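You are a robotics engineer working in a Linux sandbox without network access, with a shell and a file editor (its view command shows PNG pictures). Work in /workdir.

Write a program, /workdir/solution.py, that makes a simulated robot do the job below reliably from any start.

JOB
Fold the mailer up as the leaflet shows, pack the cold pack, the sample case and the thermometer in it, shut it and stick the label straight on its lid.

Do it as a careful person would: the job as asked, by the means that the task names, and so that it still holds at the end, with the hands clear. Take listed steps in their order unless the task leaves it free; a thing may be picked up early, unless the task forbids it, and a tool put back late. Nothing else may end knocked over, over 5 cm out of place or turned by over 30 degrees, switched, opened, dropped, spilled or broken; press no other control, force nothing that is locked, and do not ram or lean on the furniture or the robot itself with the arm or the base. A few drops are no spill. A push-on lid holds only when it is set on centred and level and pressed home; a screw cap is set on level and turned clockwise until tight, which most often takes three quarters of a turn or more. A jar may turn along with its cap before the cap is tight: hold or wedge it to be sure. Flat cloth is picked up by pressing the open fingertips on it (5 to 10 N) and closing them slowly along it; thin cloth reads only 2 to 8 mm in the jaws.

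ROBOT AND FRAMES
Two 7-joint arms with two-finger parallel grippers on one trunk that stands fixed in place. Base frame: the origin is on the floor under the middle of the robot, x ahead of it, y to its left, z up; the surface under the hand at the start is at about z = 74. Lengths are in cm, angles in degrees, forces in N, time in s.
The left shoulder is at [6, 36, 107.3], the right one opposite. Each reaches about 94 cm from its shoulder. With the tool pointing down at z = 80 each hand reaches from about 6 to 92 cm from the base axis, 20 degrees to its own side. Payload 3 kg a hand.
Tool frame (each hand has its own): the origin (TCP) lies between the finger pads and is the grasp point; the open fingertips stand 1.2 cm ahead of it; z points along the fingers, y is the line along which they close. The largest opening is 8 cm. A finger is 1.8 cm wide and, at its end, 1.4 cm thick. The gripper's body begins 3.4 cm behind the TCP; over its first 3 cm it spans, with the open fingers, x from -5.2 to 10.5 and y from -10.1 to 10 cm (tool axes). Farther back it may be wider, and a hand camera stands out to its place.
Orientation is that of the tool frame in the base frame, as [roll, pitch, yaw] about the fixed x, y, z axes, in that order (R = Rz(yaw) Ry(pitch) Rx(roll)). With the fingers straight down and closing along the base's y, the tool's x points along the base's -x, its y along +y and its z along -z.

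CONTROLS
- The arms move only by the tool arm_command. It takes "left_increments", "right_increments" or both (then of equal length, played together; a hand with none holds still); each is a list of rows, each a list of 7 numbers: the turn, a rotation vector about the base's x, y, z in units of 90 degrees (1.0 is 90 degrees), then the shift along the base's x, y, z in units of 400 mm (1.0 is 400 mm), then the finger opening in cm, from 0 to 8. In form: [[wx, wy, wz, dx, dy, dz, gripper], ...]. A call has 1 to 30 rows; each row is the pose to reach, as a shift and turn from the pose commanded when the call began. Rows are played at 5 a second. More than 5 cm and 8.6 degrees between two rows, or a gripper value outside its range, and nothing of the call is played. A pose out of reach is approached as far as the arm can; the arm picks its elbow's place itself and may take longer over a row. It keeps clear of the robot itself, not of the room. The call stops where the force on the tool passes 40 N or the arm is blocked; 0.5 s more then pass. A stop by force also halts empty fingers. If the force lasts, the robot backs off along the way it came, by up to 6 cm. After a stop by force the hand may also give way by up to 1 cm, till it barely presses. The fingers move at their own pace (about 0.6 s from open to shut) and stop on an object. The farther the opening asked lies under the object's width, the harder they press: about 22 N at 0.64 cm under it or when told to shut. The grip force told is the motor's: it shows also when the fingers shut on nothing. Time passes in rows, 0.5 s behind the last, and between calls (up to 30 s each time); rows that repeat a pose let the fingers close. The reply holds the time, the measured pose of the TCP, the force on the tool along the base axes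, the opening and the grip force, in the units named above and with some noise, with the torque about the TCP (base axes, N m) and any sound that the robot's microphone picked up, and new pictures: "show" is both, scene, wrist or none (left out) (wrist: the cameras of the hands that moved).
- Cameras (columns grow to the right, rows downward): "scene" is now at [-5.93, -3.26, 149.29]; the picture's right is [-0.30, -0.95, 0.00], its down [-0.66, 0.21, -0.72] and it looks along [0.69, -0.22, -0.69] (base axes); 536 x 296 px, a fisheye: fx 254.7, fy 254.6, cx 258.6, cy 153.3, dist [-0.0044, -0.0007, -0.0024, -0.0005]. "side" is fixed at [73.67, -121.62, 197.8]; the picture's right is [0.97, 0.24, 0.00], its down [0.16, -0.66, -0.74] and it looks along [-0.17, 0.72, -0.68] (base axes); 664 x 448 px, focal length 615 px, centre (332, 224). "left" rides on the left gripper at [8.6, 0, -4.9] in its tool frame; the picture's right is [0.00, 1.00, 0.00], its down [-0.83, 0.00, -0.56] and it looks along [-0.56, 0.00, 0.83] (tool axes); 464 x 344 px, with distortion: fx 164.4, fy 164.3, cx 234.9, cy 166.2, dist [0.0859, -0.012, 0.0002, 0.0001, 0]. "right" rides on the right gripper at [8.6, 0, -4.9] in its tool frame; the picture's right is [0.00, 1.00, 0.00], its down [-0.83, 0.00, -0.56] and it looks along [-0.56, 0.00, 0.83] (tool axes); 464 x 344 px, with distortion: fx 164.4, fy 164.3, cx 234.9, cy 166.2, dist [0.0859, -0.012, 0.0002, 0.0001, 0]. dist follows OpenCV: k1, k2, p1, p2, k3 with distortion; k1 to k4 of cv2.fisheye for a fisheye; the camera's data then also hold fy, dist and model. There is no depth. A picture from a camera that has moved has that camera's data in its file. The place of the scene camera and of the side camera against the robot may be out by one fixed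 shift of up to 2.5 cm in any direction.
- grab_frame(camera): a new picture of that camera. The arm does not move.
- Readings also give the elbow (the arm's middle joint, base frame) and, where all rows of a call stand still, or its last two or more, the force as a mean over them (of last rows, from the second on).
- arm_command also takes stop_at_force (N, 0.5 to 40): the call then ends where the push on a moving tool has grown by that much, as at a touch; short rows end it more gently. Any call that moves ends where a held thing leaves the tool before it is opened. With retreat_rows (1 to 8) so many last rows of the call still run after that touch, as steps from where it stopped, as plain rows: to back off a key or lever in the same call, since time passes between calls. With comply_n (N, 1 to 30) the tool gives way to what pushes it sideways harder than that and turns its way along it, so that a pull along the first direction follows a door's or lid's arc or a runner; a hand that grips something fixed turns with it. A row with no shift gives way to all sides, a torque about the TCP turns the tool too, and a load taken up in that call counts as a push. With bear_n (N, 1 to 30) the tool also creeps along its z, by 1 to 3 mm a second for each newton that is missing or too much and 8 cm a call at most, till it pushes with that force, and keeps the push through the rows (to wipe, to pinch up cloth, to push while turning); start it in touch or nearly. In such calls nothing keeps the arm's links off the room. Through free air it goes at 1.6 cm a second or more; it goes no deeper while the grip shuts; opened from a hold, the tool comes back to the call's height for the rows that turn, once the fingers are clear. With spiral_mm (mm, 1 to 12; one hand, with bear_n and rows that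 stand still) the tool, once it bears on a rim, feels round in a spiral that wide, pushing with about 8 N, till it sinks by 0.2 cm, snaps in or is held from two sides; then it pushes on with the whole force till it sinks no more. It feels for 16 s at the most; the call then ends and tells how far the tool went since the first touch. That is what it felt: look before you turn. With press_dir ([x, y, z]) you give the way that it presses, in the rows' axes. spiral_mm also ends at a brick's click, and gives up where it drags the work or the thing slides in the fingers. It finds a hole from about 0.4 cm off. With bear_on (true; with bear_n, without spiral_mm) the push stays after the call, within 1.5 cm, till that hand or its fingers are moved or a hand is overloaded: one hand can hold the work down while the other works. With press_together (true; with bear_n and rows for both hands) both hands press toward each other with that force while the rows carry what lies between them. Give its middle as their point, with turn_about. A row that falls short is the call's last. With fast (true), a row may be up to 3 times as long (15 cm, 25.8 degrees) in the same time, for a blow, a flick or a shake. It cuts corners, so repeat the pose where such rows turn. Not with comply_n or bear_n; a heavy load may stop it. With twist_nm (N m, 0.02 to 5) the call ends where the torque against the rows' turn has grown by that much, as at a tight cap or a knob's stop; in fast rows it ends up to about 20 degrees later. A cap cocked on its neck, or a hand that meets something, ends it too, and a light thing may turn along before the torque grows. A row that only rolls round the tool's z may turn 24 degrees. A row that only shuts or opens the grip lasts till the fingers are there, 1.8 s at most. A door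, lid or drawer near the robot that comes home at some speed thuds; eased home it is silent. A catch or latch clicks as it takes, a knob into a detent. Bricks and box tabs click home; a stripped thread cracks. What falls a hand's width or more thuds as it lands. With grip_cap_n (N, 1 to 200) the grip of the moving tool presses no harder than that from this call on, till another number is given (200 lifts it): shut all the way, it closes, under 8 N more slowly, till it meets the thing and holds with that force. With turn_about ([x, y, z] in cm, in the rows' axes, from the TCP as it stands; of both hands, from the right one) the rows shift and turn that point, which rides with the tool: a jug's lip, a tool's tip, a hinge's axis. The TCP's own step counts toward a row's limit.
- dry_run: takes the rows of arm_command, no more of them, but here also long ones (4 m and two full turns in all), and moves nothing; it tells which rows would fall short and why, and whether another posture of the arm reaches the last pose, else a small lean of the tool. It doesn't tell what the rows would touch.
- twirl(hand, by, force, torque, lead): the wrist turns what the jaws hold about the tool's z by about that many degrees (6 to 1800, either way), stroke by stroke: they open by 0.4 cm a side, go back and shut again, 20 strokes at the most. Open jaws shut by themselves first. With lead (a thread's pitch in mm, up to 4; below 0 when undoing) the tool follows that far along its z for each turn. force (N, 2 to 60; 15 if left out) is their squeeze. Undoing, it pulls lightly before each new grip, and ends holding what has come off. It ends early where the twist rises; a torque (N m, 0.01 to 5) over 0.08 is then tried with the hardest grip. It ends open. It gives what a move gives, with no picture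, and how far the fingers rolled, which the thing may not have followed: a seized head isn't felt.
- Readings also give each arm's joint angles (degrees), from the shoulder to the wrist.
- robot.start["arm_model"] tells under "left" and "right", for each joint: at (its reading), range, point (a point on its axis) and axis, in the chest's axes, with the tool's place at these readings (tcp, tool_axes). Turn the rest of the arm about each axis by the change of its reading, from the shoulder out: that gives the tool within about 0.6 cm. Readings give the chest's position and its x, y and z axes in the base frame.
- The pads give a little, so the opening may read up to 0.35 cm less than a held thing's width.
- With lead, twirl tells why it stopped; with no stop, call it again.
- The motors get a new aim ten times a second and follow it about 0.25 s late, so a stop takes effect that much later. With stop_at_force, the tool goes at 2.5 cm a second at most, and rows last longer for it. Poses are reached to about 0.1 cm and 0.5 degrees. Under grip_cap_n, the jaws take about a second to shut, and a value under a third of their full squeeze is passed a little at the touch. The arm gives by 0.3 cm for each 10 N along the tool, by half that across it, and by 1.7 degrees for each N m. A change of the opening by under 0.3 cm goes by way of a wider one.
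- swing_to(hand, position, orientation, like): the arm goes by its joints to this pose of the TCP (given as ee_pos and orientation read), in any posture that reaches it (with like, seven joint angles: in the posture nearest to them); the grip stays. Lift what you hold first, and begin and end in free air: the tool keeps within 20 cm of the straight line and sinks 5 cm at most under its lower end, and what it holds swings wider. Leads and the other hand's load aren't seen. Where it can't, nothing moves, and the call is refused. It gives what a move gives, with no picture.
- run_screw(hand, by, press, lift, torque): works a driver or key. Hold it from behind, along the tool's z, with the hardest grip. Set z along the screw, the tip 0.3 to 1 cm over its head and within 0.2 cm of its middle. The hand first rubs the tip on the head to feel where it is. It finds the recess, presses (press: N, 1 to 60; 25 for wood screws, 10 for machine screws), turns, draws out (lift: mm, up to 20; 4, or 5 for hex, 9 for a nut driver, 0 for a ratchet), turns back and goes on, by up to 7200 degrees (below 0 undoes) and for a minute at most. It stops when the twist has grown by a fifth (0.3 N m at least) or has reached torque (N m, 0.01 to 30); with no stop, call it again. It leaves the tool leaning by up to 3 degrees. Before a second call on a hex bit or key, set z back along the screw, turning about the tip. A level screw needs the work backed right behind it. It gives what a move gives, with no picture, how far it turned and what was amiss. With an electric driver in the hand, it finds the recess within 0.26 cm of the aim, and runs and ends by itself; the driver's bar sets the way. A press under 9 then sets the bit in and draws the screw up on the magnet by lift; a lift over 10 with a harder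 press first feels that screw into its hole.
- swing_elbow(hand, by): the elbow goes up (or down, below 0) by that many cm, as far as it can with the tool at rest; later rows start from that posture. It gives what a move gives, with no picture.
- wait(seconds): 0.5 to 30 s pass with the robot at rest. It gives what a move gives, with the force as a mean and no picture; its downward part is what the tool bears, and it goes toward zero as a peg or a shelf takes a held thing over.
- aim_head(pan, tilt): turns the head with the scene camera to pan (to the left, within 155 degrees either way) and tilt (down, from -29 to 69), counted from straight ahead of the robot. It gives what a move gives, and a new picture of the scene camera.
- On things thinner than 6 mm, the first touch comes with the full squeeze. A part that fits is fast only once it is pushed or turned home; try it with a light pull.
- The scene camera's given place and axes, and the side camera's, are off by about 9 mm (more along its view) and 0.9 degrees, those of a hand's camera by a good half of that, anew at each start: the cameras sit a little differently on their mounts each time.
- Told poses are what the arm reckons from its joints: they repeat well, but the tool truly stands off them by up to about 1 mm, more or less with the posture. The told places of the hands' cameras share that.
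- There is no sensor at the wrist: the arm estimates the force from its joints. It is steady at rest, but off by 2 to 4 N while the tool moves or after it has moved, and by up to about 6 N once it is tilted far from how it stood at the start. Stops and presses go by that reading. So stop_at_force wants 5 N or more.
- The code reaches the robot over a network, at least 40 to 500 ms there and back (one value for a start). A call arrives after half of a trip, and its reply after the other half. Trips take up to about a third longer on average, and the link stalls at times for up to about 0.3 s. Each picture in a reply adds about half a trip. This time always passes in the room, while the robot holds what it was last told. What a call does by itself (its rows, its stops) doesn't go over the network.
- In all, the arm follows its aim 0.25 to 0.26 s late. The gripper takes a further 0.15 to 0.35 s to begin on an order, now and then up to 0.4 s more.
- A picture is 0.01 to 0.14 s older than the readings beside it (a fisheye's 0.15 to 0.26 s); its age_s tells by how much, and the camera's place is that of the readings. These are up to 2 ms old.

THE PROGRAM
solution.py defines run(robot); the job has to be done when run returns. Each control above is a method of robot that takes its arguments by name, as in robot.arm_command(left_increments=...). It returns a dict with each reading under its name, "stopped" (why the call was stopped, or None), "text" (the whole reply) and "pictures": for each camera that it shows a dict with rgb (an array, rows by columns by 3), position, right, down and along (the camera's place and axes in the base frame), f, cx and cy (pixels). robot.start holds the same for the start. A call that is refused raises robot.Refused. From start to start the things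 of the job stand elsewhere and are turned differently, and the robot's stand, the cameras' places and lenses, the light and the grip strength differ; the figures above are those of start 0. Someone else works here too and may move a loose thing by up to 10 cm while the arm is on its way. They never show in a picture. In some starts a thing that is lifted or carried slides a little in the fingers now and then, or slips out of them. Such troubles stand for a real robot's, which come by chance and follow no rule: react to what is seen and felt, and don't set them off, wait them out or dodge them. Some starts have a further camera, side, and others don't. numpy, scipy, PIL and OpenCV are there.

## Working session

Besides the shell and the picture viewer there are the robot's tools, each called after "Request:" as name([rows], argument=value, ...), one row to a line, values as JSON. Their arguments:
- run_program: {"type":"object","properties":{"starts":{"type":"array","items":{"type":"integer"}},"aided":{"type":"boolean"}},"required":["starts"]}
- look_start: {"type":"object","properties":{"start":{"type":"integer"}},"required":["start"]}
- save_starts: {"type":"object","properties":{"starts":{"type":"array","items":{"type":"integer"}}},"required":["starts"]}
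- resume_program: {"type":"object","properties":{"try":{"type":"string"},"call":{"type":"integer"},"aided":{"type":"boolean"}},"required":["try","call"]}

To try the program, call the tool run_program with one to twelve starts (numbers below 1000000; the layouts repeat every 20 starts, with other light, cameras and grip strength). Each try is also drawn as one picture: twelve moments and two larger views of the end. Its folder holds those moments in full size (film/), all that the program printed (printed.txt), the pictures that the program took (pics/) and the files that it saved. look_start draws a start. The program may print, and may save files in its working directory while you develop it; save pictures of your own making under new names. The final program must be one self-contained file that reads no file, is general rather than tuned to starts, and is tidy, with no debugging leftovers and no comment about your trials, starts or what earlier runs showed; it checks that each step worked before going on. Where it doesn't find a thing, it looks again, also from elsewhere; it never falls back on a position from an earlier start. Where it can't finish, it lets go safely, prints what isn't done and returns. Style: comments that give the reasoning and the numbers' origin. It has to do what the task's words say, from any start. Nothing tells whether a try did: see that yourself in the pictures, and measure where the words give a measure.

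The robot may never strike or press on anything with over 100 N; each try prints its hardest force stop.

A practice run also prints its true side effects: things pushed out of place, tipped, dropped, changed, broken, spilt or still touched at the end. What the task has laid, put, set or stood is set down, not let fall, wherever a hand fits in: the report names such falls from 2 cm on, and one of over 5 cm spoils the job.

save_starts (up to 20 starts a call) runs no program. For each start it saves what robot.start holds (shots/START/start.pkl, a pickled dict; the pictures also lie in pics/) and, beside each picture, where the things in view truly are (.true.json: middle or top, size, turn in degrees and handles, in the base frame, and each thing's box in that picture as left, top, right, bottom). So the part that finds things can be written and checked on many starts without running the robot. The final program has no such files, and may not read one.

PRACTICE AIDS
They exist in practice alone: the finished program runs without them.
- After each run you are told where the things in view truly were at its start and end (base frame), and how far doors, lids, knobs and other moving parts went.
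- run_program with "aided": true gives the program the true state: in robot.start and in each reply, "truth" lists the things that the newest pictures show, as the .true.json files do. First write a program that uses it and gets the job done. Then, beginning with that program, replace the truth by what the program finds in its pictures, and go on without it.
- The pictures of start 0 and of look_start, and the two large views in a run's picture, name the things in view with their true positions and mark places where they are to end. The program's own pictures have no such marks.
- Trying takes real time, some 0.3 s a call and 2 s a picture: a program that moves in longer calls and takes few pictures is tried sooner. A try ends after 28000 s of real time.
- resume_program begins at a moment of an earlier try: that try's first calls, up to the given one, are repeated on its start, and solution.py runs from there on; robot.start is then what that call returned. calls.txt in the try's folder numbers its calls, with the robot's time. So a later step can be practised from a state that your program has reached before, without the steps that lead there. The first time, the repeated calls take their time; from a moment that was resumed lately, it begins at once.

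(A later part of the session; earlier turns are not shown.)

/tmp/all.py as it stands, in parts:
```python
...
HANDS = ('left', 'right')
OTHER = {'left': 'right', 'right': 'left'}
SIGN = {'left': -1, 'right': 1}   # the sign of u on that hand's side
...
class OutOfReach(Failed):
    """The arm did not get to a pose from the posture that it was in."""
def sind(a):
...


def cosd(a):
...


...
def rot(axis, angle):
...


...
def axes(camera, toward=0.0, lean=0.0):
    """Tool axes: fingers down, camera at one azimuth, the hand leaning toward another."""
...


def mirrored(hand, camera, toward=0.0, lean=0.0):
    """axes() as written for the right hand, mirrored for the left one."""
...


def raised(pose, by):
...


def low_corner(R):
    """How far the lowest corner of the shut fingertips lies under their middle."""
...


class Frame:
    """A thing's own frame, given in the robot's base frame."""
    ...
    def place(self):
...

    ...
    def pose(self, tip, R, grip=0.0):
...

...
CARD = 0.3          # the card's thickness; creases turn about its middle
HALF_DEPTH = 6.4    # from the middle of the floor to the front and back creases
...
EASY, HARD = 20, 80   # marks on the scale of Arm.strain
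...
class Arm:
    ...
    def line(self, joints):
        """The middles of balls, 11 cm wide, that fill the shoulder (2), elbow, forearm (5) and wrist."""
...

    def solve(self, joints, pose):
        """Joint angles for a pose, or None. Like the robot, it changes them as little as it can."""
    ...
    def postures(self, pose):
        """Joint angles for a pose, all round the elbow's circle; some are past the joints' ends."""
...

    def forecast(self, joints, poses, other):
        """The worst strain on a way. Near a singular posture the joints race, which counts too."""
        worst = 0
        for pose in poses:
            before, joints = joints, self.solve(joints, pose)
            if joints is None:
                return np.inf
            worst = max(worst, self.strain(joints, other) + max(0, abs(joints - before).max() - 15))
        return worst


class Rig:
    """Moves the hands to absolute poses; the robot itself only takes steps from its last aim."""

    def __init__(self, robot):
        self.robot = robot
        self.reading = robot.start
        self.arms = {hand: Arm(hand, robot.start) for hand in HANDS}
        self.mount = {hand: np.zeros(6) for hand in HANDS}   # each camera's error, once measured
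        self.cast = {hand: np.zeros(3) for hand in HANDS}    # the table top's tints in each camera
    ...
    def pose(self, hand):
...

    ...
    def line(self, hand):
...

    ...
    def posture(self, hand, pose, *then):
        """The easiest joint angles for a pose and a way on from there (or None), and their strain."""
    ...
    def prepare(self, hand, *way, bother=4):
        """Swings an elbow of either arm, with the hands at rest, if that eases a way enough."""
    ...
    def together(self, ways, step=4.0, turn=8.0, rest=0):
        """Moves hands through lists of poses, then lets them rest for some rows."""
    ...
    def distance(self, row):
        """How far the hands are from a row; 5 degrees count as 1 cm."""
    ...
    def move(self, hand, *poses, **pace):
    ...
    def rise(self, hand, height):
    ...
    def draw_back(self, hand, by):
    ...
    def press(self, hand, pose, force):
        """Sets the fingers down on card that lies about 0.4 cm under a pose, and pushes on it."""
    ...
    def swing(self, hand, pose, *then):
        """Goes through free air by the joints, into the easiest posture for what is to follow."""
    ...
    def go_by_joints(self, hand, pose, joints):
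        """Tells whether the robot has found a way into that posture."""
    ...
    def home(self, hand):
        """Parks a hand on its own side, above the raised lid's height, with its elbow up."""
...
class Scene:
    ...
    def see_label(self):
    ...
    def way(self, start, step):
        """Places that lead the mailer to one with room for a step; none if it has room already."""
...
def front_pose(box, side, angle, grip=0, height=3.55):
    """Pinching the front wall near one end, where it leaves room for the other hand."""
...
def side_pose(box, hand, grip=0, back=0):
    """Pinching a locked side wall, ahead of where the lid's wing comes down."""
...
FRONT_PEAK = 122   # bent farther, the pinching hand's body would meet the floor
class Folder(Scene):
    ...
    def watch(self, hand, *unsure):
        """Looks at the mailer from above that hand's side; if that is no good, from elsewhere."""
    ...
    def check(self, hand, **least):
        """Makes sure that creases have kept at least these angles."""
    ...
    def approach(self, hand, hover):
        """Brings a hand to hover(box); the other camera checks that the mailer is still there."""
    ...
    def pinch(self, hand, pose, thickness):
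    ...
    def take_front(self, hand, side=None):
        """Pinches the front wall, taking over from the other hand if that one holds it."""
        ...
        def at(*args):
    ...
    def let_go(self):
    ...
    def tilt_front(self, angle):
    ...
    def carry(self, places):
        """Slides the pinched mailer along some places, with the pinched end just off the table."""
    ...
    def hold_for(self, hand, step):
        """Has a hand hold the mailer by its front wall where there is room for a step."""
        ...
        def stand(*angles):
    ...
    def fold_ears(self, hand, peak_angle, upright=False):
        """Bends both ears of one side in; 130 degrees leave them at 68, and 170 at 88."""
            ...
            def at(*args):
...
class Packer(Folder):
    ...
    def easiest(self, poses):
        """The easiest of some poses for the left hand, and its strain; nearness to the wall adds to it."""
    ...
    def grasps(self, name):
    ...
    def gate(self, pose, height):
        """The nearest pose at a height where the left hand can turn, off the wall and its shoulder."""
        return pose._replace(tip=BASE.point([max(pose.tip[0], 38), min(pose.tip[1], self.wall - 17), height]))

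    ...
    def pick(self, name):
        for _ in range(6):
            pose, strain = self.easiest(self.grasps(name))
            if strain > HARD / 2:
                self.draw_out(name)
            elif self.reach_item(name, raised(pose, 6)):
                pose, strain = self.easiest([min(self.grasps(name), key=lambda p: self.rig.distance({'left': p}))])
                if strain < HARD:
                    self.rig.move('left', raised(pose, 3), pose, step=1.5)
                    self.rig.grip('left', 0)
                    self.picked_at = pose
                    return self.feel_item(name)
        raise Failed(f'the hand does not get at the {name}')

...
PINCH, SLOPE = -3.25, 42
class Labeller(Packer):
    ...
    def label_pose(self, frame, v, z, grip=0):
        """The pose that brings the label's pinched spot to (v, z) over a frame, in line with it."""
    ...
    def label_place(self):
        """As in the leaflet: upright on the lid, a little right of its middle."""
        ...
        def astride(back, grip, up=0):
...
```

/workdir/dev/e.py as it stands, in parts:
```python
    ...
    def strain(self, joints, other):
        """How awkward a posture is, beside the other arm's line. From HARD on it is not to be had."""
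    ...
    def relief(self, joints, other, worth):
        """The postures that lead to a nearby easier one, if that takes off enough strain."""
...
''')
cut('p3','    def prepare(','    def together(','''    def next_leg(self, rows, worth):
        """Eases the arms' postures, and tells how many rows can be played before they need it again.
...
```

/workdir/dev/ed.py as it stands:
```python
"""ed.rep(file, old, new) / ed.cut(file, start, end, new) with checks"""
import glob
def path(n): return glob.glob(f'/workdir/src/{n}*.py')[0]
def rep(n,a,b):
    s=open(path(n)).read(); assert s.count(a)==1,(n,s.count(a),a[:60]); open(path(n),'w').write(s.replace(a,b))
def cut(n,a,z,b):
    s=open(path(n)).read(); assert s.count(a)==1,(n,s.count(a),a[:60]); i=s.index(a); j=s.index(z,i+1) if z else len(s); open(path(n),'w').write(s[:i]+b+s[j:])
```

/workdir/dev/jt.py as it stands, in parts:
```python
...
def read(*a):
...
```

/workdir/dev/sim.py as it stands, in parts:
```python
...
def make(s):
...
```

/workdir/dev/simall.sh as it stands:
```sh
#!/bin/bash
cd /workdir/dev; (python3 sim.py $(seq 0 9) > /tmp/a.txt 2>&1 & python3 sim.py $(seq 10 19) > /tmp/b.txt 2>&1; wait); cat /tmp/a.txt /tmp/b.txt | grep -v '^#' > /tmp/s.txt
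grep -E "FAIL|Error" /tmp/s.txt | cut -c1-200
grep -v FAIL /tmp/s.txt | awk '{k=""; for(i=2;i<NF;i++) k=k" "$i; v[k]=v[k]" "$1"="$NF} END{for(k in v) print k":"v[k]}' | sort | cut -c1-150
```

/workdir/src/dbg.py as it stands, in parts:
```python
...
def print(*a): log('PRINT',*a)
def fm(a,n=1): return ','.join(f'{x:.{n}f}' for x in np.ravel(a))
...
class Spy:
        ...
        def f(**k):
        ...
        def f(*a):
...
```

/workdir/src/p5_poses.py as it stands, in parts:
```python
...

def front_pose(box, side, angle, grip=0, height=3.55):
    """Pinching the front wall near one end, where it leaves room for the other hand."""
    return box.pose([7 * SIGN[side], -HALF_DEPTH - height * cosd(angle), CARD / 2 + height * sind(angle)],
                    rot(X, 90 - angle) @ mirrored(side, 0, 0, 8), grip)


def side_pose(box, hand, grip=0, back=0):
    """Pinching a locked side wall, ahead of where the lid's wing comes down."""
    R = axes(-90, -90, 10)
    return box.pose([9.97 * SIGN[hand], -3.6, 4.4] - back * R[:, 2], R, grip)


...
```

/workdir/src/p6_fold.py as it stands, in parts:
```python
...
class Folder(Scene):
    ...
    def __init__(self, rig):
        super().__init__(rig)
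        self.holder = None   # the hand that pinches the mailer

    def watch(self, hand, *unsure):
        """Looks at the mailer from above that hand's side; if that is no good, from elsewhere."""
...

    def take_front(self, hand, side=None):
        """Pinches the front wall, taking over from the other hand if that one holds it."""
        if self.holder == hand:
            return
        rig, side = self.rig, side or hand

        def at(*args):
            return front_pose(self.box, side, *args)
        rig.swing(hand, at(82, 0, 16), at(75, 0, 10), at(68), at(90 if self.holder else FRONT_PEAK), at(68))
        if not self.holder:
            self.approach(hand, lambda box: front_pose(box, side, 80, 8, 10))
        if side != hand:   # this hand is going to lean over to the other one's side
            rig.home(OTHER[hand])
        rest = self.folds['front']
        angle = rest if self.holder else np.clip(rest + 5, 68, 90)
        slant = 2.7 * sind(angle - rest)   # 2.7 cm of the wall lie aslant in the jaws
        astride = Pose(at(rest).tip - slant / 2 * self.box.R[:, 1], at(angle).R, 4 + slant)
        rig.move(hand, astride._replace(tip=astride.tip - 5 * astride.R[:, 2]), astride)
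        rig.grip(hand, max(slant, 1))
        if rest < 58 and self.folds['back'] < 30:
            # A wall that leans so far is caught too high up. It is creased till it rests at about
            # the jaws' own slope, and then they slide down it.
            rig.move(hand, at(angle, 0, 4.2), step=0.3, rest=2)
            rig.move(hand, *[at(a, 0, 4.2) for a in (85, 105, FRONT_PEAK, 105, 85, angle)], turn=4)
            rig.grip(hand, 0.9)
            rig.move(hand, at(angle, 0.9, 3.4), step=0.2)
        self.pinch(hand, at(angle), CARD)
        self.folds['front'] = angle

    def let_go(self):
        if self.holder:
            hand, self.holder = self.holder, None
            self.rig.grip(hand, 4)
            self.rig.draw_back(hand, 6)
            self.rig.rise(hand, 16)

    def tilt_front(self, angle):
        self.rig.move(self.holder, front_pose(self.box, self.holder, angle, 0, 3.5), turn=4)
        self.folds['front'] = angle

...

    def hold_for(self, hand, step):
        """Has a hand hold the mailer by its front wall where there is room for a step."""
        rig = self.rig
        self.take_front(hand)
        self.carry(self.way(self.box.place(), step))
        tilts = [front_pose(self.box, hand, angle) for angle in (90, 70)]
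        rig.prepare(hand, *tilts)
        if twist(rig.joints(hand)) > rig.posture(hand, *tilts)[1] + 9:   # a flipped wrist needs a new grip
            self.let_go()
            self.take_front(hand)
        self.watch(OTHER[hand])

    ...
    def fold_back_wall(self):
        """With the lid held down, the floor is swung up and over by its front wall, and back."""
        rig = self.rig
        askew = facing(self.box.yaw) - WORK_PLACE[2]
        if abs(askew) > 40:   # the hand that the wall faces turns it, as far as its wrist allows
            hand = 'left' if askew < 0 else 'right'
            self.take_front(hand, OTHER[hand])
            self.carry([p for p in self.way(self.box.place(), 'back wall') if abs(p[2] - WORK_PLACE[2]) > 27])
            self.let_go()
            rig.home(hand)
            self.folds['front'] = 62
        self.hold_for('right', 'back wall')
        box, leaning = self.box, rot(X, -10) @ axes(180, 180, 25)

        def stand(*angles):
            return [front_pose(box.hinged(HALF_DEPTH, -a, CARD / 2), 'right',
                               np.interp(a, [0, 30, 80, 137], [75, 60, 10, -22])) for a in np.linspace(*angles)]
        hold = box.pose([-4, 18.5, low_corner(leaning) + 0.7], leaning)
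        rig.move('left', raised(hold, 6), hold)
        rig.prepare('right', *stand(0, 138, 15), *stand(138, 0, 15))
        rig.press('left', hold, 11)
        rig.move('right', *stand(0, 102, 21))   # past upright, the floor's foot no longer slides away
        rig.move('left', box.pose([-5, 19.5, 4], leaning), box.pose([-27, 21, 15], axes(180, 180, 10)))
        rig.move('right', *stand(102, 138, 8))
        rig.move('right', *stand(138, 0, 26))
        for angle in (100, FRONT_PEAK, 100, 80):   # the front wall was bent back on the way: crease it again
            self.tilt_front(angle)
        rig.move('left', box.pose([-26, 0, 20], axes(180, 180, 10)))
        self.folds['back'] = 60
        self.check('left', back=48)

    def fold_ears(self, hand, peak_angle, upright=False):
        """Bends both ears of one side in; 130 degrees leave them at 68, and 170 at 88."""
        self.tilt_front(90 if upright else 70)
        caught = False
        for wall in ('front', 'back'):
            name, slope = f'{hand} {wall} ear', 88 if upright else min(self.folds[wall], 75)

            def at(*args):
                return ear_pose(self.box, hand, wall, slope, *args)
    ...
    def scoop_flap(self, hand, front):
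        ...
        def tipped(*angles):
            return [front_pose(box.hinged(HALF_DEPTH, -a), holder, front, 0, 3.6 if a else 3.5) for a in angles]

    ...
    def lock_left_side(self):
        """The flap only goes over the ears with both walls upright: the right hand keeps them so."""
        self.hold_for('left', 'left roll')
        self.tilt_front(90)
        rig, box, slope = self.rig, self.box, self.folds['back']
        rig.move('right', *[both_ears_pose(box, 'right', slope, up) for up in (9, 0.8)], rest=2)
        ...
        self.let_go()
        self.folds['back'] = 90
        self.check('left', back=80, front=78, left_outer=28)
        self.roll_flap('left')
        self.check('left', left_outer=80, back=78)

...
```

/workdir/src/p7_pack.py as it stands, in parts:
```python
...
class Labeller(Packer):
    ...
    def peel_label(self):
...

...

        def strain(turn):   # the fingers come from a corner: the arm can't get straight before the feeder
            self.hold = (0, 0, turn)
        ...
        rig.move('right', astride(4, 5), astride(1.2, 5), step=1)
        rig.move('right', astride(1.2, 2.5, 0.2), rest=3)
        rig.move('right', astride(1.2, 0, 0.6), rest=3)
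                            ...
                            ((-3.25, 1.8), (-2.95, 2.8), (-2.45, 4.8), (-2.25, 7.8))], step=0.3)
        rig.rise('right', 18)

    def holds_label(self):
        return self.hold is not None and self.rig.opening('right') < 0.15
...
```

```bash
cd /workdir/dev; python3 - <<'E'
s=open('e.py').read()
s=s[:s.index("cut('p3','    def prepare('")]
s+='''cut('p3','    def prepare(','    def together(',\'\'\'    def easy_rows(self, rows, worth):
        """Swings the elbows, if the first row needs that; tells how many rows then go without it.

        Left to itself, a wrist that is pushed toward its shoulder swivels round like a castor,
        into the other arm's way, and an elbow wanders out to the wall.
        """
        joints = {hand: self.joints(hand) for hand in HANDS}
        for count, row in enumerate(rows):
            before = dict(joints)
            joints.update({hand: self.arms[hand].solve(joints[hand], pose) for hand, pose in row.items()})
            if any(angles is None for angles in joints.values()):
                raise OutOfReach('a pose is out of reach')
            for hand, arm in self.arms.items():
                other = self.arms[OTHER[hand]].line(joints[OTHER[hand]])
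                for joints[hand] in arm.relief(joints[hand], other, worth):
                    if count:
                        return count
                    self.go_by_joints(hand, self.aim[hand], joints[hand])
            for hand in row:
                arm, other = self.arms[hand], self.arms[OTHER[hand]].line(joints[OTHER[hand]])
                if arm.strain(joints[hand], other) > max(1.5 * HARD, arm.strain(before[hand], other) + 1):
                    raise OutOfReach('the arm cannot go that way')
        return len(rows)

\'\'\')
rep('p3',\'\'\'        for hand, way in ways.items():
            if self.prepare(hand, *way, bother=25) > 2 * HARD:
                raise OutOfReach('the arm cannot go that way')
\'\'\','')
rep('p3','            call = rows[:30]\\n',"            call = rows[:self.easy_rows(rows[:30], EASY if step > 0.7 else 4 * EASY)]   # fine work is left in peace\\n")
rep('p3','            rows = rows[30:]','            rows = rows[len(call):]')
rep('p3','EASY, HARD = 20, 80','EASY, HARD = 5, 80')
rep('p3','self.line(OTHER[hand])) > EASY:','self.line(OTHER[hand])) > HARD / 3:')
rep('p3',\'\'\'        if self.distance({hand: pose}) > 1:
            self.move(hand, raised(pose, 6), pose)
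\'\'\',\'\'\'        self.move(hand, raised(pose, 6), pose)
\'\'\')
cut('p6','        hold = box.pose([-2.6 * s','        # At first the finger',"        rig.press(OTHER[lifter], box.pose([-2.6 * s, 1.5, low_corner(leaning) + 0.7], leaning), 20)\\n")
cut('p6','        hold = box.pose([-4, 18.5',"        rig.move('right', *stand(0, 102","        rig.press('left', box.pose([-4, 18.5, low_corner(leaning) + 0.7], leaning), 11)\\n")
rep('p6',\'\'\'            self.rig.move(hand, way_in[0])
            self.rig.prepare(hand, *way_in, *push, *way_out)
\'\'\','')
rep('p6','at(82, 0, 16), at(75, 0, 10), at(68), at(90 if self.holder else FRONT_PEAK), at(68))',"at(82 if self.folds['back'] > 30 else 95, 0, 16))")
cut('p6','        tilts = [front_pose',"        self.watch(OTHER[hand])",\'\'\'        if step != 'back wall' and abs(rig.joints(hand)[4]) > 100:   # a flipped wrist needs a new grip
            self.let_go()
            self.take_front(hand)
\'\'\')
'''
open('e.py','w').write(s)
E
python3 e.py && D=25 python3 jt.py 4 3,4 right
```

```text
fold_back_wall:1303 take_front:1163 54,-16,-8,165,13,26,-33 E 6,-37,140 S0
fold_back_wall:1303 approach:1141 22,-4,24,167,-43,7,21 E 10,-31,139 S3
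fold_back_wall:1303 take_front:1172 22,17,30,155,-101,27,79 E 19,-26,136 S13
fold_back_wall:1303 take_front:1178 -25,26,53,159,-45,9,3 E 25,-38,133 S7
fold_back_wall:1303 take_front:1178 -22,23,54,161,-13,8,-23 E 24,-36,134 S5
fold_back_wall:1303 take_front:1178 -21,24,55,156,18,18,-51 E 25,-36,134 S5
fold_back_wall:1303 take_front:1178 117,26,-39,164,43,-11,-31 E 2,-16,133 S24
fold_back_wall:1303 pinch:1148 97,26,-17,158,72,-16,-60 E 6,-15,132 S20
fold_back_wall:1303 pinch:1148 72,26,6,154,80,-26,-72 E 12,-16,132 S7
fold_back_wall:1303 carry:1204 81,21,-3,165,55,-25,-55 E 9,-17,134 S4
fold_back_wall:1303 carry:1204 80,21,-14,170,27,-29,-47 E 11,-18,134 S43
fold_back_wall:1310 4,6,25,137,13,43,-70 E 17,-32,138 S2
fold_back_wall:1312 3,30,21,109,8,64,-69 E 28,-32,131 S1
fold_back_wall:1313 15,1,35,167,24,4,-64 E 12,-30,139 S3
fold_back_wall:1313 50,1,1,167,27,4,-66 E 11,-29,139 S1
fold_back_wall:1313 37,19,24,167,41,-25,-72 E 18,-23,135 S3
fold_back_wall:1315 tilt_front:1192 19,13,26,158,32,13,-76 E 18,-28,136 S2
fold_back_wall:1315 tilt_front:1192 13,21,21,144,26,42,-77 E 23,-29,134 S1
fold_back_wall:1315 tilt_front:1192 19,13,26,158,32,13,-76 E 18,-28,136 S2
fold_back_wall:1315 tilt_front:1192 34,16,23,166,36,-17,-71 E 18,-24,135 S2
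```

```bash
cd /workdir/dev; time SH=1 ./simall.sh > /tmp/o.txt; grep -v shift /tmp/o.txt; grep shift /tmp/s.txt | awk '{t[$1]+=$NF; u[$2]+=$NF/20} END{for(k in t) printf "%s=%d ",k,t[k]; print ""; for(k in u) if(u[k]>8) printf "%s=%d ",k,u[k]}'; grep -h '^#' /tmp/a.txt | head -3
```

```text
4 FAIL pack the sample case the arm cannot go that way pack:1607 pick:1528 draw_out:1518 reach_item:1499 move:638 together:611 easy_rows:602
7 FAIL fold the back wall the arm cannot go that way fold_back_wall:1303 hold_for:1210 take_front:1178 move:638 together:611 easy_rows:602
8 FAIL fold the back wall the arm cannot go that way fold_back_wall:1310 move:638 together:611 easy_rows:602
10 FAIL fold the back wall the arm cannot go that way fold_back_wall:1310 move:638 together:611 easy_rows:602
18 FAIL fold the back wall the arm cannot go that way fold_back_wall:1303 hold_for:1210 take_front:1178 move:638 together:611 easy_rows:602
 bend_right_ears:1416 take_front:1163 near: 11=12.6
 bend_right_ears:1416 take_front:1172 near: 11=12.7
 bend_right_ears:1417 tilt_front:1192 l q6: 5=1.7 19=1.7
 fold_back_wall:1299 carry:1204 l neck: 0=17.9 3=14.2
 fold_back_wall:1300 let_go:1188 l neck: 3=17.4
 fold_back_wall:1300 let_go:1189 l q1: 3=0.2
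 fold_back_wall:1303 approach:1141 r jump: 4=45.0 16=51.5
 fold_back_wall:1303 carry:1204 r neck: 8=17.5
 fold_back_wall:1303 carry:1204 r q4: 4=2.7 11=2.9
 fold_back_wall:1303 carry:1204 r q6: 4=3.0 5=3.3 11=1.9
 fold_back_wall:1303 pinch:1148 r neck: 4=17.9
 fold_back_wall:1303 take_front:1172 r jump: 5=66.1 8=90.7 10=92.1 18=59.0
 fold_back_wall:1303 take_front:1172 r q6: 11=2.6
 fold_back_wall:1303 take_front:1177 r q6: 11=3.1
 fold_back_wall:1303 take_front:1178 r neck: 7=14.4
 fold_back_wall:1303 take_front:1178 r q4: 5=3.5
 fold_back_wall:1303 take_front:1180 r neck: 4=17.9
 fold_back_wall:1303 take_front:1180 r q6: 5=2.3
 fold_back_wall:1310 REFUSED: 4=1.0 11=1.0
 fold_back_wall:1310 r jump: 1=55.9 3=49.9
 fold_back_wall:1310 r q4: 3=3.5 12=3.5
 fold_back_wall:1310 r q6: 4=0.8 8=3.1 11=0.2
 lay_label:1773 peel_label:1729 r neck: 14=13.7
 lay_label:1773 peel_label:1729 r own: 14=14.0
 lay_label:1773 peel_label:1729 r q4: 15=2.3
 lay_label:1773 peel_label:1730 r neck: 14=14.1
 lay_label:1773 peel_label:1730 r own: 14=13.4
 lay_label:1773 peel_label:1730 r q4: 15=3.0
 lay_label:1773 peel_label:1733 r own: 14=14.0
 lift_front_wall:1243 approach:1141 r jump: 8=54.5 10=47.3
 lift_front_wall:1282 near: 3=12.1
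 lift_front_wall:1283 near: 1=12.3 2=12.9 3=11.5 4=12.4 6=12.8 7=12.9 8=12.8 9=13.0 12=12.8 13=12.9 14=11.6 15=12.7 16=12.9 17=12.2 19=11.8
 lift_front_wall:1285 r jump: 8=55.3
 lift_front_wall:1286 near: 3=12.5
 lock_left_side:1421 carry:1204 l q6: 5=2.5 19=2.5
 make_way:1574 draw_out:1520 l q7: 16=3.9
 pack:1607 leave_table:1509 l q7: 1=0.9
 pack:1607 reach_item:1498 l neck: 12=7.2
 pack:1607 reach_item:1498 l q7: 4=3.6
 pack:1607 reach_item:1499 l neck: 12=11.4
 pack:1607 reach_item:1499 l q7: 0=3.1 1=3.1 4=3.5
0=945 1=1192 2=380 3=1359 4=851 5=691 6=620 7=253 8=321 9=409 10=184 11=1097 12=1018 13=481 14=486 15=569 16=501 17=507 18=91 19=410 
lift_front_wall:1243=9 bend_right_ears:1416=14 bend_right_ears:1417=8 press_label:1801=16 lift_front_wall:1283=22 fold_back_wall:1299=23 pack:1607=36 fold_back_wall:1310=42 fold_tuck:1660=23 lock_right_side:1444=13 lift_front_wall:1278=8 fold_left_ears:1408=84 fold_back_wall:1303=100 lift_front_wall:1288=10 fold_back_wall:1313=16 shut_lid:1688=14 fold_back_wall:1315=12 lay_label:1773=8 fold_right_ears:1435=90 fold_back_wall:1316=22 # 0 calls 538 29s
# 1 calls 537 27s
# 2 calls 447 26s
real	3m41.855s
user	7m18.144s
sys	0m0.348s
```

```bash
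cd /workdir/dev; cat > e.py <<'E'
from ed import *
cut('p5','def front_pose(','def side_pose(','''def front_pose(box, u, angle, grip=0, height=3.55):
    """Pinching the front wall; the hand leans a little toward the nearer end, away from the other hand."""
    return box.pose([u, -HALF_DEPTH - height * cosd(angle), CARD / 2 + height * sind(angle)],
                    rot(X, 90 - angle) @ mirrored('right' if u > 0 else 'left', 0, 0, 8), grip)


''')
rep('p6',"# the hand that pinches the mailer\n","# the hand that pinches the mailer\n        self.held_at = None  # u of that pinch on the front wall\n")
cut('p6','    def take_front(',"        rest = self.folds['front']",'''    def take_front(self, hand, u):
        """Pinches the front wall, taking over from the other hand if that one holds it."""
        if self.holder == hand:
            if self.held_at == u:
                return
            self.let_go()
        rig = self.rig

        def at(*args):
            return front_pose(self.box, u, *args)
        rig.swing(hand, at(82 if self.folds['back'] > 30 else 95, 0, 16))
        if not self.holder:
            self.approach(hand, lambda box: front_pose(box, u, 80, 8, 10))
        if abs(u) < 5:   # in the wall's middle, this hand is near the one that has watched it
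            rig.home(OTHER[hand])
''')
rep('p6',"""        self.pinch(hand, at(angle), CARD)
        self.folds['front'] = angle
""","""        self.pinch(hand, at(angle), CARD)
        self.held_at, self.folds['front'] = u, angle
""")
rep('p6','front_pose(self.box, self.holder, angle, 0, 3.5)','front_pose(self.box, self.held_at, angle, 0, 3.5)')
cut('p6','    def hold_for(','        self.watch(OTHER[hand])','''    def hold_for(self, hand, step, from_middle=7):
        """Has a hand hold the mailer by its front wall where there is room for a step."""
        self.take_front(hand, SIGN[hand] * from_middle)
        places = self.way(self.box.place(), step)
        if places:   # an upright hand has the wider range
            self.tilt_front(max(82, self.folds['front']))
            self.carry(places)
''')
rep('p6','self.take_front(hand, OTHER[hand])','self.take_front(hand, -2 * SIGN[hand])\n            self.tilt_front(85)')
rep('p6',"self.hold_for('right', 'back wall')","self.hold_for('right', 'back wall', 0.5)")
rep('p6',"CARD / 2), 'right',\n","CARD / 2), self.held_at,\n")
rep('p6','[75, 60, 10, -22]','[82, 60, 10, -22]')
rep('p6','box.pose([-4, 18.5,','box.pose([-6.5, 18.5,')
rep('p6','box.pose([-5, 19.5, 4], leaning), box.pose([-27, 21, 15]','box.pose([-7.5, 19.5, 4], leaning), box.pose([-28, 21, 15]')
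rep('p6','-a), holder, front,','-a), self.held_at, front,')
rep('p6',"""        for angle in (100, FRONT_PEAK, 100, 80):""","""        for angle in (100, FRONT_PEAK, 100, 80):""")
rep('p6',"""            self.rig.rise(hand, 16)

    def tilt""","""            self.rig.rise(hand, 16)
            if self.folds['left inner'] < 80 and self.folds['back'] < 80:   # nothing holds that wall up
                self.folds['front'] = 62

    def tilt""")
rep('p6',"""            rig.home(hand)
            self.folds['front'] = 62
""","""            rig.home(hand)
""")
rep('p6',"""        self.let_go()
        self.folds['back'] = 90
""","""        self.folds['back'] = 90
        self.let_go()
""")
E
python3 e.py; grep -n "front_pose" ../src/p[67]*.py | cut -c1-140; for s in 4 12; do D=30 python3 jt.py $s 12 left; done
```

```text
../src/p6_fold.py:69:            return front_pose(self.box, u, *args)
../src/p6_fold.py:72:            self.approach(hand, lambda box: front_pose(box, u, 80, 8, 10))
../src/p6_fold.py:101:        self.rig.move(self.holder, front_pose(self.box, self.held_at, angle, 0, 3.5), turn=4)
../src/p6_fold.py:215:            return [front_pose(box.hinged(HALF_DEPTH, -a, CARD / 2), self.held_at,
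../src/p6_fold.py:262:            return [front_pose(box.hinged(HALF_DEPTH, -a), self.held_at, front, 0, 3.6 if a else 3.5) for a in angles]
FAIL fold the left ears the arm cannot go that way
FAIL fold the left ears the arm cannot go that way
```

```bash
cd /workdir/dev; sed -i 's/(100, FRONT_PEAK, 100, 80)/(100, FRONT_PEAK, 100, 75)/' ../src/p6_fold.py; D=20 python3 jt.py 4 3,4 right; D=10 python3 jt.py 4 4 left
```

```text
FAIL fold the left ears the arm cannot go that way
fold_back_wall:1307 take_front:1166 49,-6,1,154,17,26,-32 E 9,-32,140 S0
fold_back_wall:1307 approach:1142 48,4,2,156,-40,11,21 E 13,-28,138 S2
fold_back_wall:1307 take_front:1175 58,19,-3,146,-86,19,70 E 16,-21,134 S8
fold_back_wall:1307 take_front:1181 -20,36,54,148,-21,18,-17 E 29,-38,130 S5
fold_back_wall:1307 take_front:1181 105,25,-49,154,-41,-2,32 E 7,-17,134 S9
fold_back_wall:1307 take_front:1181 93,21,-41,150,-63,3,49 E 10,-18,134 S7
fold_back_wall:1307 tilt_front:1197 62,18,-16,152,-46,-0,26 E 16,-21,135 S3
fold_back_wall:1314 -23,0,72,154,15,20,-55 E 12,-30,139 S8
fold_back_wall:1314 -22,19,58,131,-6,42,-50 E 22,-35,136 S5
fold_back_wall:1316 -13,43,47,103,-11,65,-51 E 32,-36,127 S4
fold_back_wall:1317 -30,0,74,147,12,27,-57 E 12,-30,139 S9
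fold_back_wall:1317 -9,0,53,147,12,27,-57 E 12,-30,139 S5
fold_back_wall:1317 12,0,31,147,12,27,-57 E 12,-30,139 S2
fold_back_wall:1317 62,17,-10,160,-10,-7,-28 E 15,-22,135 S0
fold_back_wall:1319 tilt_front:1197 4,22,40,152,-6,13,-42 E 23,-30,134 S3
fold_back_wall:1319 tilt_front:1197 -9,34,46,139,1,38,-53 E 29,-34,130 S3
fold_back_wall:1319 tilt_front:1197 3,22,40,152,-6,13,-42 E 23,-30,134 S3
fold_back_wall:1319 tilt_front:1197 89,21,-31,162,-7,-15,-24 E 11,-18,134 S2
fold_left_ears:1411 let_go:1191 133,10,-71,167,8,-4,-35 E 6,-25,138 S8
fold_left_ears:1411 let_go:1192 131,10,-64,166,28,-4,-50 E 5,-24,138 S7
fold_left_ears:1411 let_go:1192 131,12,-59,163,50,-2,-67 E 4,-23,137 S8
fold_left_ears:1411 let_go:1192 141,19,-65,159,74,5,-86 E 0,-22,136 S14
fold_left_ears:1411 let_go:1192 161,21,-87,162,62,10,-75 E -3,-24,137 S60
fold_left_ears:1411 let_go:1192 49,-14,4,167,-29,13,-11 E 6,-35,140 S1
fold_left_ears:1411 take_front:1166 -5,-45,71,167,70,41,-87 E -14,-26,132 S14
fold_left_ears:1411 approach:1142 -4,-26,70,168,65,21,-85 E -5,-28,137 S16
fold_left_ears:1411 take_front:1175 -58,-4,127,172,48,-12,-70 E 8,-27,139 S93
fold_left_ears:1411 take_front:1175 -80,-3,150,171,57,-13,-78 E 8,-26,138 S73
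FAIL fold the left ears the arm cannot go that way
fold_left_ears:1411 let_go:1190 24,-20,3,156,19,33,-53 E 3,37,140 S0
```

```bash
cd /workdir/dev; cat > e.py <<'E'
from ed import *
cut('p6',"        for angle in (100, FRONT_PEAK, 100, 75)","    def fold_ears(","""        rig.move('left', box.pose([-26, 0, 20], axes(180, 180, 10)))
        self.folds.update(back=60, front=82)
        self.check('left', back=48)
        self.carry(self.way(self.box.place(), 'left flap'))
        for angle in (100, FRONT_PEAK, 100, 75):   # the front wall was bent back on the way: crease it again
            self.tilt_front(angle)

""")
E
python3 e.py; cat > sa.sh <<'E'
#!/bin/bash
cd /workdir/dev; SH=1 ./simall.sh > /tmp/o.txt; grep -v shift: /tmp/o.txt; grep ' shift ' /tmp/s.txt | awk '{t[$1]+=$NF; u[$2]+=$NF/20} END{for(k in t) printf "%s=%d ",k,t[k]; print ""; for(k in u) if(u[k]>15) printf "%s=%d ",k,u[k]}'; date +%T
E
chmod +x sa.sh; ./sa.sh
```

```text
4 FAIL pack the sample case the arm cannot go that way pack:1612 pick:1533 draw_out:1523 reach_item:1504 move:638 together:611 easy_rows:602
7 FAIL lay the label on a pose is out of reach lay_label:1778 peel_label:1734 swing:694
8 FAIL fold the back wall the arm cannot go that way fold_back_wall:1307 hold_for:1214 take_front:1181 move:638 together:611 easy_rows:602
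 bend_right_ears:1422 tilt_front:1197 l q6: 5=1.6 18=3.3 19=1.6
 fold_back_wall:1306 l q1: 3=3.6
 fold_back_wall:1307 approach:1142 r jump: 7=46.7
 fold_back_wall:1307 take_front:1175 r jump: 5=56.5 8=105.7
 fold_back_wall:1307 take_front:1175 r q4: 10=1.5
 fold_back_wall:1307 take_front:1175 r q6: 10=0.4
 fold_back_wall:1307 take_front:1181 r neck: 7=17.4
 fold_back_wall:1307 take_front:1183 r neck: 7=16.5
 fold_back_wall:1307 take_front:1183 r q6: 10=3.6
 fold_left_ears:1412 let_go:1192 r jump: 11=52.8
 lay_label:1778 peel_label:1734 r neck: 14=13.7
 lay_label:1778 peel_label:1734 r own: 14=14.0
 lay_label:1778 peel_label:1734 r q4: 15=2.3
 lay_label:1778 peel_label:1735 r neck: 14=14.1
 lay_label:1778 peel_label:1735 r own: 14=13.4
 lay_label:1778 peel_label:1735 r q4: 15=3.0
 lay_label:1778 peel_label:1738 r own: 14=14.0
 lift_front_wall:1247 approach:1142 r jump: 8=54.5 10=47.3
 lift_front_wall:1286 near: 3=12.1
 lift_front_wall:1287 near: 1=12.3 2=12.9 3=11.5 4=12.4 6=12.8 7=12.9 8=12.8 9=13.0 12=12.8 13=12.9 14=11.6 15=12.7 16=12.9 17=12.2 19=11.8
 lift_front_wall:1289 r jump: 8=55.3
 lift_front_wall:1290 near: 3=12.5
 make_way:1579 draw_out:1525 l q7: 16=3.9
 pack:1612 leave_table:1514 l REACH: 18=0.6
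 pack:1612 leave_table:1514 l q7: 1=0.9 18=0.0
 pack:1612 pick:1537 l q4: 10=3.8
 pack:1612 reach_item:1503 l neck: 12=7.2
 pack:1612 reach_item:1503 l q7: 4=3.6
 pack:1612 reach_item:1504 l neck: 12=11.4
 pack:1612 reach_item:1504 l q4: 10=3.9
 pack:1612 reach_item:1504 l q7: 0=3.1 1=3.1 4=3.5 18=3.7
 pack:1615 leave_table:1514 REFUSED: 10=1.0
 pack:1615 leave_table:1514 l ELBOW: 10=44.7
 pack:1615 leave_table:1514 l q7: 10=2.0
 pack:1618 approach:1142 l ELBOW: 10=44.6
 pack:1618 approach:1142 l q4: 10=3.4 18=3.7
0=767 1=740 2=460 3=1146 4=485 5=593 6=504 7=619 8=89 9=469 10=947 11=691 12=567 13=439 14=455 15=494 16=389 17=402 18=1119 19=429 
pack:1612=56 fold_left_ears:1413=51 shut_lid:1693=17 fold_right_ears:1440=120 pack:1618=25 lift_front_wall:1287=22 press_label:1806=18 fold_back_wall:1314=81 fold_tuck:1665=27 lock_right_side:1449=18 fold_back_wall:1307=37 23:15:32
```

```bash
cd /workdir/dev; (D=10 python3 jt.py 8 3 right | head -8;  D=25 python3 jt.py 4 11,12 left | tail -8; D=25 python3 jt.py 7 18 right ) > /tmp/a.txt & (D=30 python3 jt.py 10 11,12,13 left | grep -v 'S[0-9]$' | head -20; D=30 python3 jt.py 18 11,12,13 left | grep -v 'S[0-9]$'| head -12) > /tmp/b.txt; wait; cat /tmp/a.txt /tmp/b.txt; python3 - <<'E'
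from sim import *
for s in range(20):
    r,j=make(s); print(s,*[fm(f.place(),0)+'/%.0f'%j.easiest(j.grasps(n))[1] for n,f in j.items.items()])
E
```

```text
FAIL fold the back wall the arm cannot go that way
fold_back_wall:1307 take_front:1166 47,-8,-1,155,17,34,-70 E 9,-33,140 S0
fold_back_wall:1307 approach:1142 46,-1,6,168,1,0,-53 E 11,-30,139 S1
fold_back_wall:1307 take_front:1175 43,17,4,149,-142,11,84 E 18,-24,135 S22
fold_back_wall:1307 take_front:1181 65,29,-29,133,-128,-26,69 E 19,-18,132 S20
fold_back_wall:1307 take_front:1181 56,28,-19,131,-139,-24,80 E 20,-20,132 S22
fold_back_wall:1307 take_front:1181 49,27,-9,129,-150,-22,91 E 21,-21,132 S25
pack:1611 17,0,-10,121,3,88,6 E 14,35,139 S0
pack:1612 reach_item:1503 7,14,3,126,-1,40,-53 E 22,34,136 S0
pack:1618 approach:1142 8,-5,2,160,27,25,-15 E 11,35,139 S1
pack:1618 approach:1142 32,21,11,130,11,22,33 E 21,25,134 S0
pack:1624 29,-10,8,146,2,44,36 E 8,34,140 S0
pack:1625 30,11,7,111,12,76,32 E 18,28,137 S0
pack:1611 14,0,-7,122,3,88,6 E 14,35,139 S0
pack:1612 reach_item:1503 136,-0,-127,144,-25,60,115 E 14,35,139 S53
FAIL lay the label on a pose is out of reach
lay_label:1778 peel_label:1723 -6,22,14,107,-1,80,-171 E 25,-36,134 S0
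lay_label:1778 see_label:919 5,-12,-3,146,0,76,2 E 8,-36,140 S0
pack:1612 reach_item:1504 -76,1,68,170,-5,10,-172 E 14,38,139 S29
pack:1612 pick:1537 -43,0,36,170,-1,10,-175 E 14,37,139 S24
pack:1612 pick:1537 -11,0,4,170,-0,10,-176 E 14,37,139 S22
pack:1612 pick:1537 22,0,-28,170,1,10,-176 E 14,37,139 S24
pack:1615 leave_table:1514 42,-19,-52,169,-35,28,-146 E 6,45,139 S180
pack:1618 approach:1142 16,-14,-20,170,-12,24,-162 E 6,39,140 S31
pack:1618 approach:1142 -12,-14,13,170,8,23,-175 E 7,34,140 S27
pack:1618 approach:1142 -39,-18,48,169,31,26,-182 E 6,28,139 S15
pack:1618 approach:1142 -55,-27,77,165,53,28,-135 E 5,21,136 S13
pack:1612 reach_item:1504 -3,-0,-3,156,-37,47,115 E 14,37,139 S20
pack:1612 reach_item:1504 32,-1,-39,156,-38,47,115 E 14,37,139 S26
pack:1612 reach_item:1504 -77,-15,98,168,56,18,-62 E 12,25,138 S20
pack:1612 pick:1537 -114,-26,139,159,86,17,-86 E 19,21,133 S39
pack:1615 leave_table:1514 -51,-26,68,167,49,33,-57 E 5,22,137 S10
pack:1618 approach:1142 -24,-16,34,170,21,25,-38 E 6,31,140 S19
0 60,40,-135/0 46,45,-59/257 54,23,170/0
1 60,34,33/0 40,28,-10/0 44,44,95/174
2 57,34,95/0 69,26,-29/0 68,41,145/1
3 58,27,-149/0 40,41,-103/0 39,21,-99/0
4 61,26,-154/0 43,44,91/211 42,27,145/0
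5 48,36,-144/0 34,32,-101/37 58,29,-161/0
6 64,28,-93/0 44,35,-151/0 54,38,-82/0
7 56,30,17/0 29,49,-103/714 27,38,59/inf
8 34,32,127/40 51,38,-67/0 44,47,-26/356
9 74,22,-68/0 62,32,-71/0 43,40,-149/1
10 55,37,100/0 38,40,101/29 56,26,-95/0
11 44,33,166/0 35,39,-167/35 26,40,-44/inf
12 48,34,38/0 39,44,85/241 50,47,38/444
13 42,36,172/0 30,25,161/75 53,39,-133/0
14 53,35,-168/0 60,22,-105/0 62,43,110/170
15 60,37,39/0 65,24,-110/0 42,34,-122/0
16 47,39,95/0 30,34,149/inf 28,22,90/99
17 68,25,178/0 54,25,3/0 58,44,-56/231
18 38,47,113/487 56,30,134/0 37,34,62/39
19 71,38,-28/0 60,30,37/0 45,44,-53/168
```

```bash
cd /workdir/dev; cat > e.py <<'E'
from ed import *
cut('p3','    def forecast(','class Rig:','''    def follow(self, joints, pose, other):
        """The posture for a next pose (or None), and whether the robot would find it by itself.

        Near a singular posture its joints race, and may end up with the wrist flipped over.
        """
        own_choice = self.solve(joints, pose)
        if own_choice is None or abs(own_choice - joints).max() < 25:
            return own_choice, True
        return min([own_choice, *self.postures(pose)],
                   key=lambda near: np.linalg.norm(near - joints) + self.strain(near, other)), False

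    def forecast(self, joints, poses, other):
        """The worst strain on a way, with the elbow swung as the need arises."""
        worst = 0
        for pose in poses:
            before, (joints, _) = joints, self.follow(joints, pose, other)
            if joints is None or abs(joints - before).max() > 60 or worst > 2 * HARD:
                return np.inf
            joints = [joints, *self.relief(joints, other, EASY)][-1]
            worst = max(worst, self.strain(joints, other))
        return worst


''')
cut('p3','''            before = dict(joints)
''','''        return len(rows)''','''            for hand, arm in sorted(self.arms.items(), key=lambda entry: entry[0] not in row):
                other = self.arms[OTHER[hand]].line(joints[OTHER[hand]])
                before = joints[hand]
                if hand in row:
                    joints[hand], smooth = arm.follow(before, row[hand], other)
                    if joints[hand] is None or abs(joints[hand] - before).max() > 60:
                        raise OutOfReach('a pose is out of reach')
                    if not smooth:
                        if count:
                            return count
                        self.go_by_joints(hand, row[hand], joints[hand])
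                for joints[hand] in arm.relief(joints[hand], other, worth):
                    if count:
                        return count
                    self.go_by_joints(hand, self.aim[hand], joints[hand])
                if arm.strain(joints[hand], other) > max(1.5 * HARD, arm.strain(before, other) + 1):
                    raise OutOfReach('the arm cannot go that way')
''')
rep('p7','max(pose.tip[0], 38)','max(pose.tip[0], 43)')
rep('p7','if strain > HARD / 2:','if strain > HARD / 4:')
E
python3 e.py; cat > v.py <<'E'
from sim import *
for s in map(int,sys.argv[1:]):
    r,j=make(s); j.box=Frame(48,-3,-90); out=[]
    for h in HANDS: j.rig.home(h)
    for h,ts in (('right',(45,-45,-60)),('left',(0,-25,-45))):
        for t in ts:
            j.hold=(0,0,t)
            a=j.rig.posture(h,j.label_pose(j.label,-6.8,12),j.label_pose(j.label,-5.3,2.7),j.label_pose(j.label,PINCH,1))[1] if h=='right' else min(r.A[h].strain(q,np.array([[0,0,999.]])) for q in r.A[h].postures(j.label_pose(j.label,PINCH,1)))
            b=j.rig.posture(h,j.label_pose(j.label_place(),PINCH,10),j.label_pose(j.label_place(),PINCH,1),j.label_pose(j.label_place(),-8,2))[1]
            out.append(f'{h[0]}{t}:{a:.0f}/{b:.0f}')
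    print(s,fm(j.label.place(),0),*out)
E
(python3 v.py $(seq 0 9) > /tmp/a.txt & python3 v.py $(seq 10 19) >/tmp/b.txt; wait); cat /tmp/a.txt /tmp/b.txt
```

```text
10 48,-35,-103 r45:123/115 r-45:7/3 r-60:5/3 l0:5/101 l-25:14/26 l-45:28/inf
11 32,-35,-129 r45:inf/115 r-45:2/3 r-60:1/3 l0:104/101 l-25:27/26 l-45:21/infTraceback (most recent call last):
  File "/workdir/dev/v.py", line 8, in <module>
    a=j.rig.posture(h,j.label_pose(j.label,-6.8,12),j.label_pose(j.label,-5.3,2.7),j.label_pose(j.label,PINCH,1))[1] if h=='right' else min(r.A[h].strain(q,np.array([[0,0,999.]])) for q in r.A[h].postures(j.label_pose(j.label,PINCH,1)))
                                                                                                                                        ~~~^^^^^^^^^^^^^^^^^^^^^^^^^^^^^^^^^^^^^^^^^^^^^^^^^^^^^^^^^^^^^^^^^^^^^^^^^^^^^^^^^^^^^^^^^^^^^^^^^
ValueError: min() iterable argument is empty
Traceback (most recent call last):
  File "/workdir/dev/v.py", line 8, in <module>
    a=j.rig.posture(h,j.label_pose(j.label,-6.8,12),j.label_pose(j.label,-5.3,2.7),j.label_pose(j.label,PINCH,1))[1] if h=='right' else min(r.A[h].strain(q,np.array([[0,0,999.]])) for q in r.A[h].postures(j.label_pose(j.label,PINCH,1)))
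                                                                                                                                        ~~~^^^^^^^^^^^^^^^^^^^^^^^^^^^^^^^^^^^^^^^^^^^^^^^^^^^^^^^^^^^^^^^^^^^^^^^^^^^^^^^^^^^^^^^^^^^^^^^^^
ValueError: min() iterable argument is empty
```

```bash
cd /workdir/dev; sed -i "s/for h,ts in (.*/for h,ts in (('right',(45,60,-45,-60,-75)),):/" v.py; sed -i "s/out.append(.*/c=j.rig.posture(h,j.label_pose(j.label,-5.3,2.7),j.label_pose(j.label,PINCH,1),j.label_pose(j.label,-2.25,7.8))[1]; out.append(f'{t}:{a:.0f}\/{c:.0f}'+f'|{b:.0f}'*(s==0))/" v.py; (python3 v.py $(seq 0 9) > /tmp/a.txt & python3 v.py $(seq 10 19) >/tmp/b.txt; wait); cat /tmp/a.txt /tmp/b.txt; grep -h "inspect" ../runs/07[01]*/log.txt | head
```

```text
0 50,-37,-69 45:20/9|115 60:9/8|22 -45:26/20|3 -60:25/14|3 -75:10/10|2
1 51,-34,-114 45:29/22 60:24/17 -45:5/5 -60:3/3 -75:2/3
2 60,-30,-124 45:150/148 60:23/23 -45:3/3 -60:2/2 -75:2/2
3 35,-35,-125 45:inf/inf 60:inf/inf -45:3/3 -60:2/2 -75:1/1
4 57,-38,-80 45:15/11 60:10/10 -45:16/15 -60:11/11 -75:8/8
5 61,-25,-81 45:12/12 60:9/9 -45:10/10 -60:7/7 -75:5/5
6 64,-34,-110 45:20/20 60:20/16 -45:6/5 -60:4/4 -75:3/3
7 35,-35,-88 45:inf/inf 60:62/24 -45:inf/145 -60:inf/22 -75:4/4
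8 60,-28,-61 45:7/7 60:7/6 -45:19/19 -60:14/14 -75:11/10
9 50,-41,-92 45:17/20 60:34/12 -45:13/12 -60:9/9 -75:6/6
10 48,-35,-103 45:123/17 60:23/17 -45:7/7 -60:5/5 -75:3/3
11 32,-35,-129 45:inf/inf 60:inf/inf -45:2/2 -60:1/1 -75:1/1
12 62,-31,-80 45:11/10 60:9/9 -45:13/12 -60:9/9 -75:7/7
13 48,-39,-97 45:39/16 60:38/15 -45:10/10 -60:7/7 -75:5/5
14 47,-37,-74 45:21/13 60:13/9 -45:105/22 -60:83/12 -75:9/8
15 48,-34,-84 45:17/19 60:17/11 -45:63/12 -60:8/8 -75:6/6
16 32,-32,-129 45:inf/inf 60:inf/inf -45:2/2 -60:1/1 -75:1/1
17 54,-39,-79 45:19/11 60:11/10 -45:17/16 -60:12/12 -75:9/8
18 60,-27,-114 45:26/26 60:20/20 -45:4/4 -60:3/3 -75:2/2
19 62,-24,-95 45:17/17 60:13/13 -45:7/6 -60:5/5 -75:4/4
  inspect 0.1,1.2,-0.1 [48.8, -0.6, 87.3] -90.0 hold 0.0,0.0,-45.0
  inspect 0.1,1.1,-0.5 [48.7, -0.7, 87.4] -90.0 hold 0.0,0.0,-45.0
```

```bash
cd /workdir/dev; cat > e.py <<'E'
from ed import *
cut('p7','        def strain(turn):',"        rig.move('right', astride(1.2, 2.5",'''        def way_in():
            above = astride(3.5, 5, 5)
            return above._replace(tip=above.tip - 8 * above.R[:, 2]), above, astride(3.5, 5), astride(1.2, 5)

        def strain(turn):   # the fingers come from the left corner: the arm can't get straight before the feeder
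            self.hold = (0, 0, turn)
            return abs(turn) + rig.posture('right', *way_in(), astride(0, 0, 8))[1]
        self.see_label()
        self.hold = (0, 0, min((-45, -54, -62, -70), key=strain))
        rig.swing('right', *way_in())
        rig.move('right', *way_in(), step=1)
''')
rep('p7',"""        rig.rise('right', 18)

    def holds""","""        rig.draw_back('right', 8)

    def holds""")
E
python3 e.py; ./sa.sh
```

```text
4 FAIL pack the sample case the arm cannot go that way pack:1626 pick:1547 draw_out:1537 reach_item:1518 move:652 together:625 easy_rows:616
8 FAIL fold the back wall a pose is out of reach fold_back_wall:1321 hold_for:1228 take_front:1189 move:652 together:625 easy_rows:606
 bend_right_ears:1436 tilt_front:1211 l q6: 18=3.3 19=1.6
 fold_back_wall:1320 l q1: 3=3.6
 fold_back_wall:1321 take_front:1189 r q4: 10=1.5
 fold_back_wall:1321 take_front:1189 r q6: 10=0.4
 fold_back_wall:1321 take_front:1195 r neck: 7=17.4
 fold_back_wall:1321 take_front:1197 r neck: 7=16.7
 fold_back_wall:1321 take_front:1197 r q6: 10=3.6
 lift_front_wall:1300 near: 3=12.1
 lift_front_wall:1301 near: 1=12.3 2=12.9 3=11.5 4=12.4 6=12.8 7=12.9 8=12.8 9=13.0 12=12.8 13=12.9 14=11.6 15=12.7 16=12.9 17=12.2 19=11.8
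 lift_front_wall:1304 near: 3=12.5
 lock_right_side:1463 roll_flap:1395 near: 7=13.0 15=13.0
 make_way:1593 reach_item:1518 l q7: 16=3.0
 pack:1626 reach_item:1517 l q7: 4=3.6
 pack:1626 reach_item:1518 l q7: 0=2.7 1=2.7 4=3.5
0=796 1=636 2=646 3=1074 4=408 6=504 7=1048 8=38 9=642 10=566 11=1042 12=818 13=511 14=556 15=491 16=420 17=329 18=889 19=444 
fold_back_wall:1328=76 fold_tuck:1679=26 shut_lid:1707=16 pack:1626=93 press_label:1823=17 lock_right_side:1463=51 fold_back_wall:1321=19 fold_left_ears:1427=34 fold_right_ears:1454=146 lift_front_wall:1301=22 23:23:13
```

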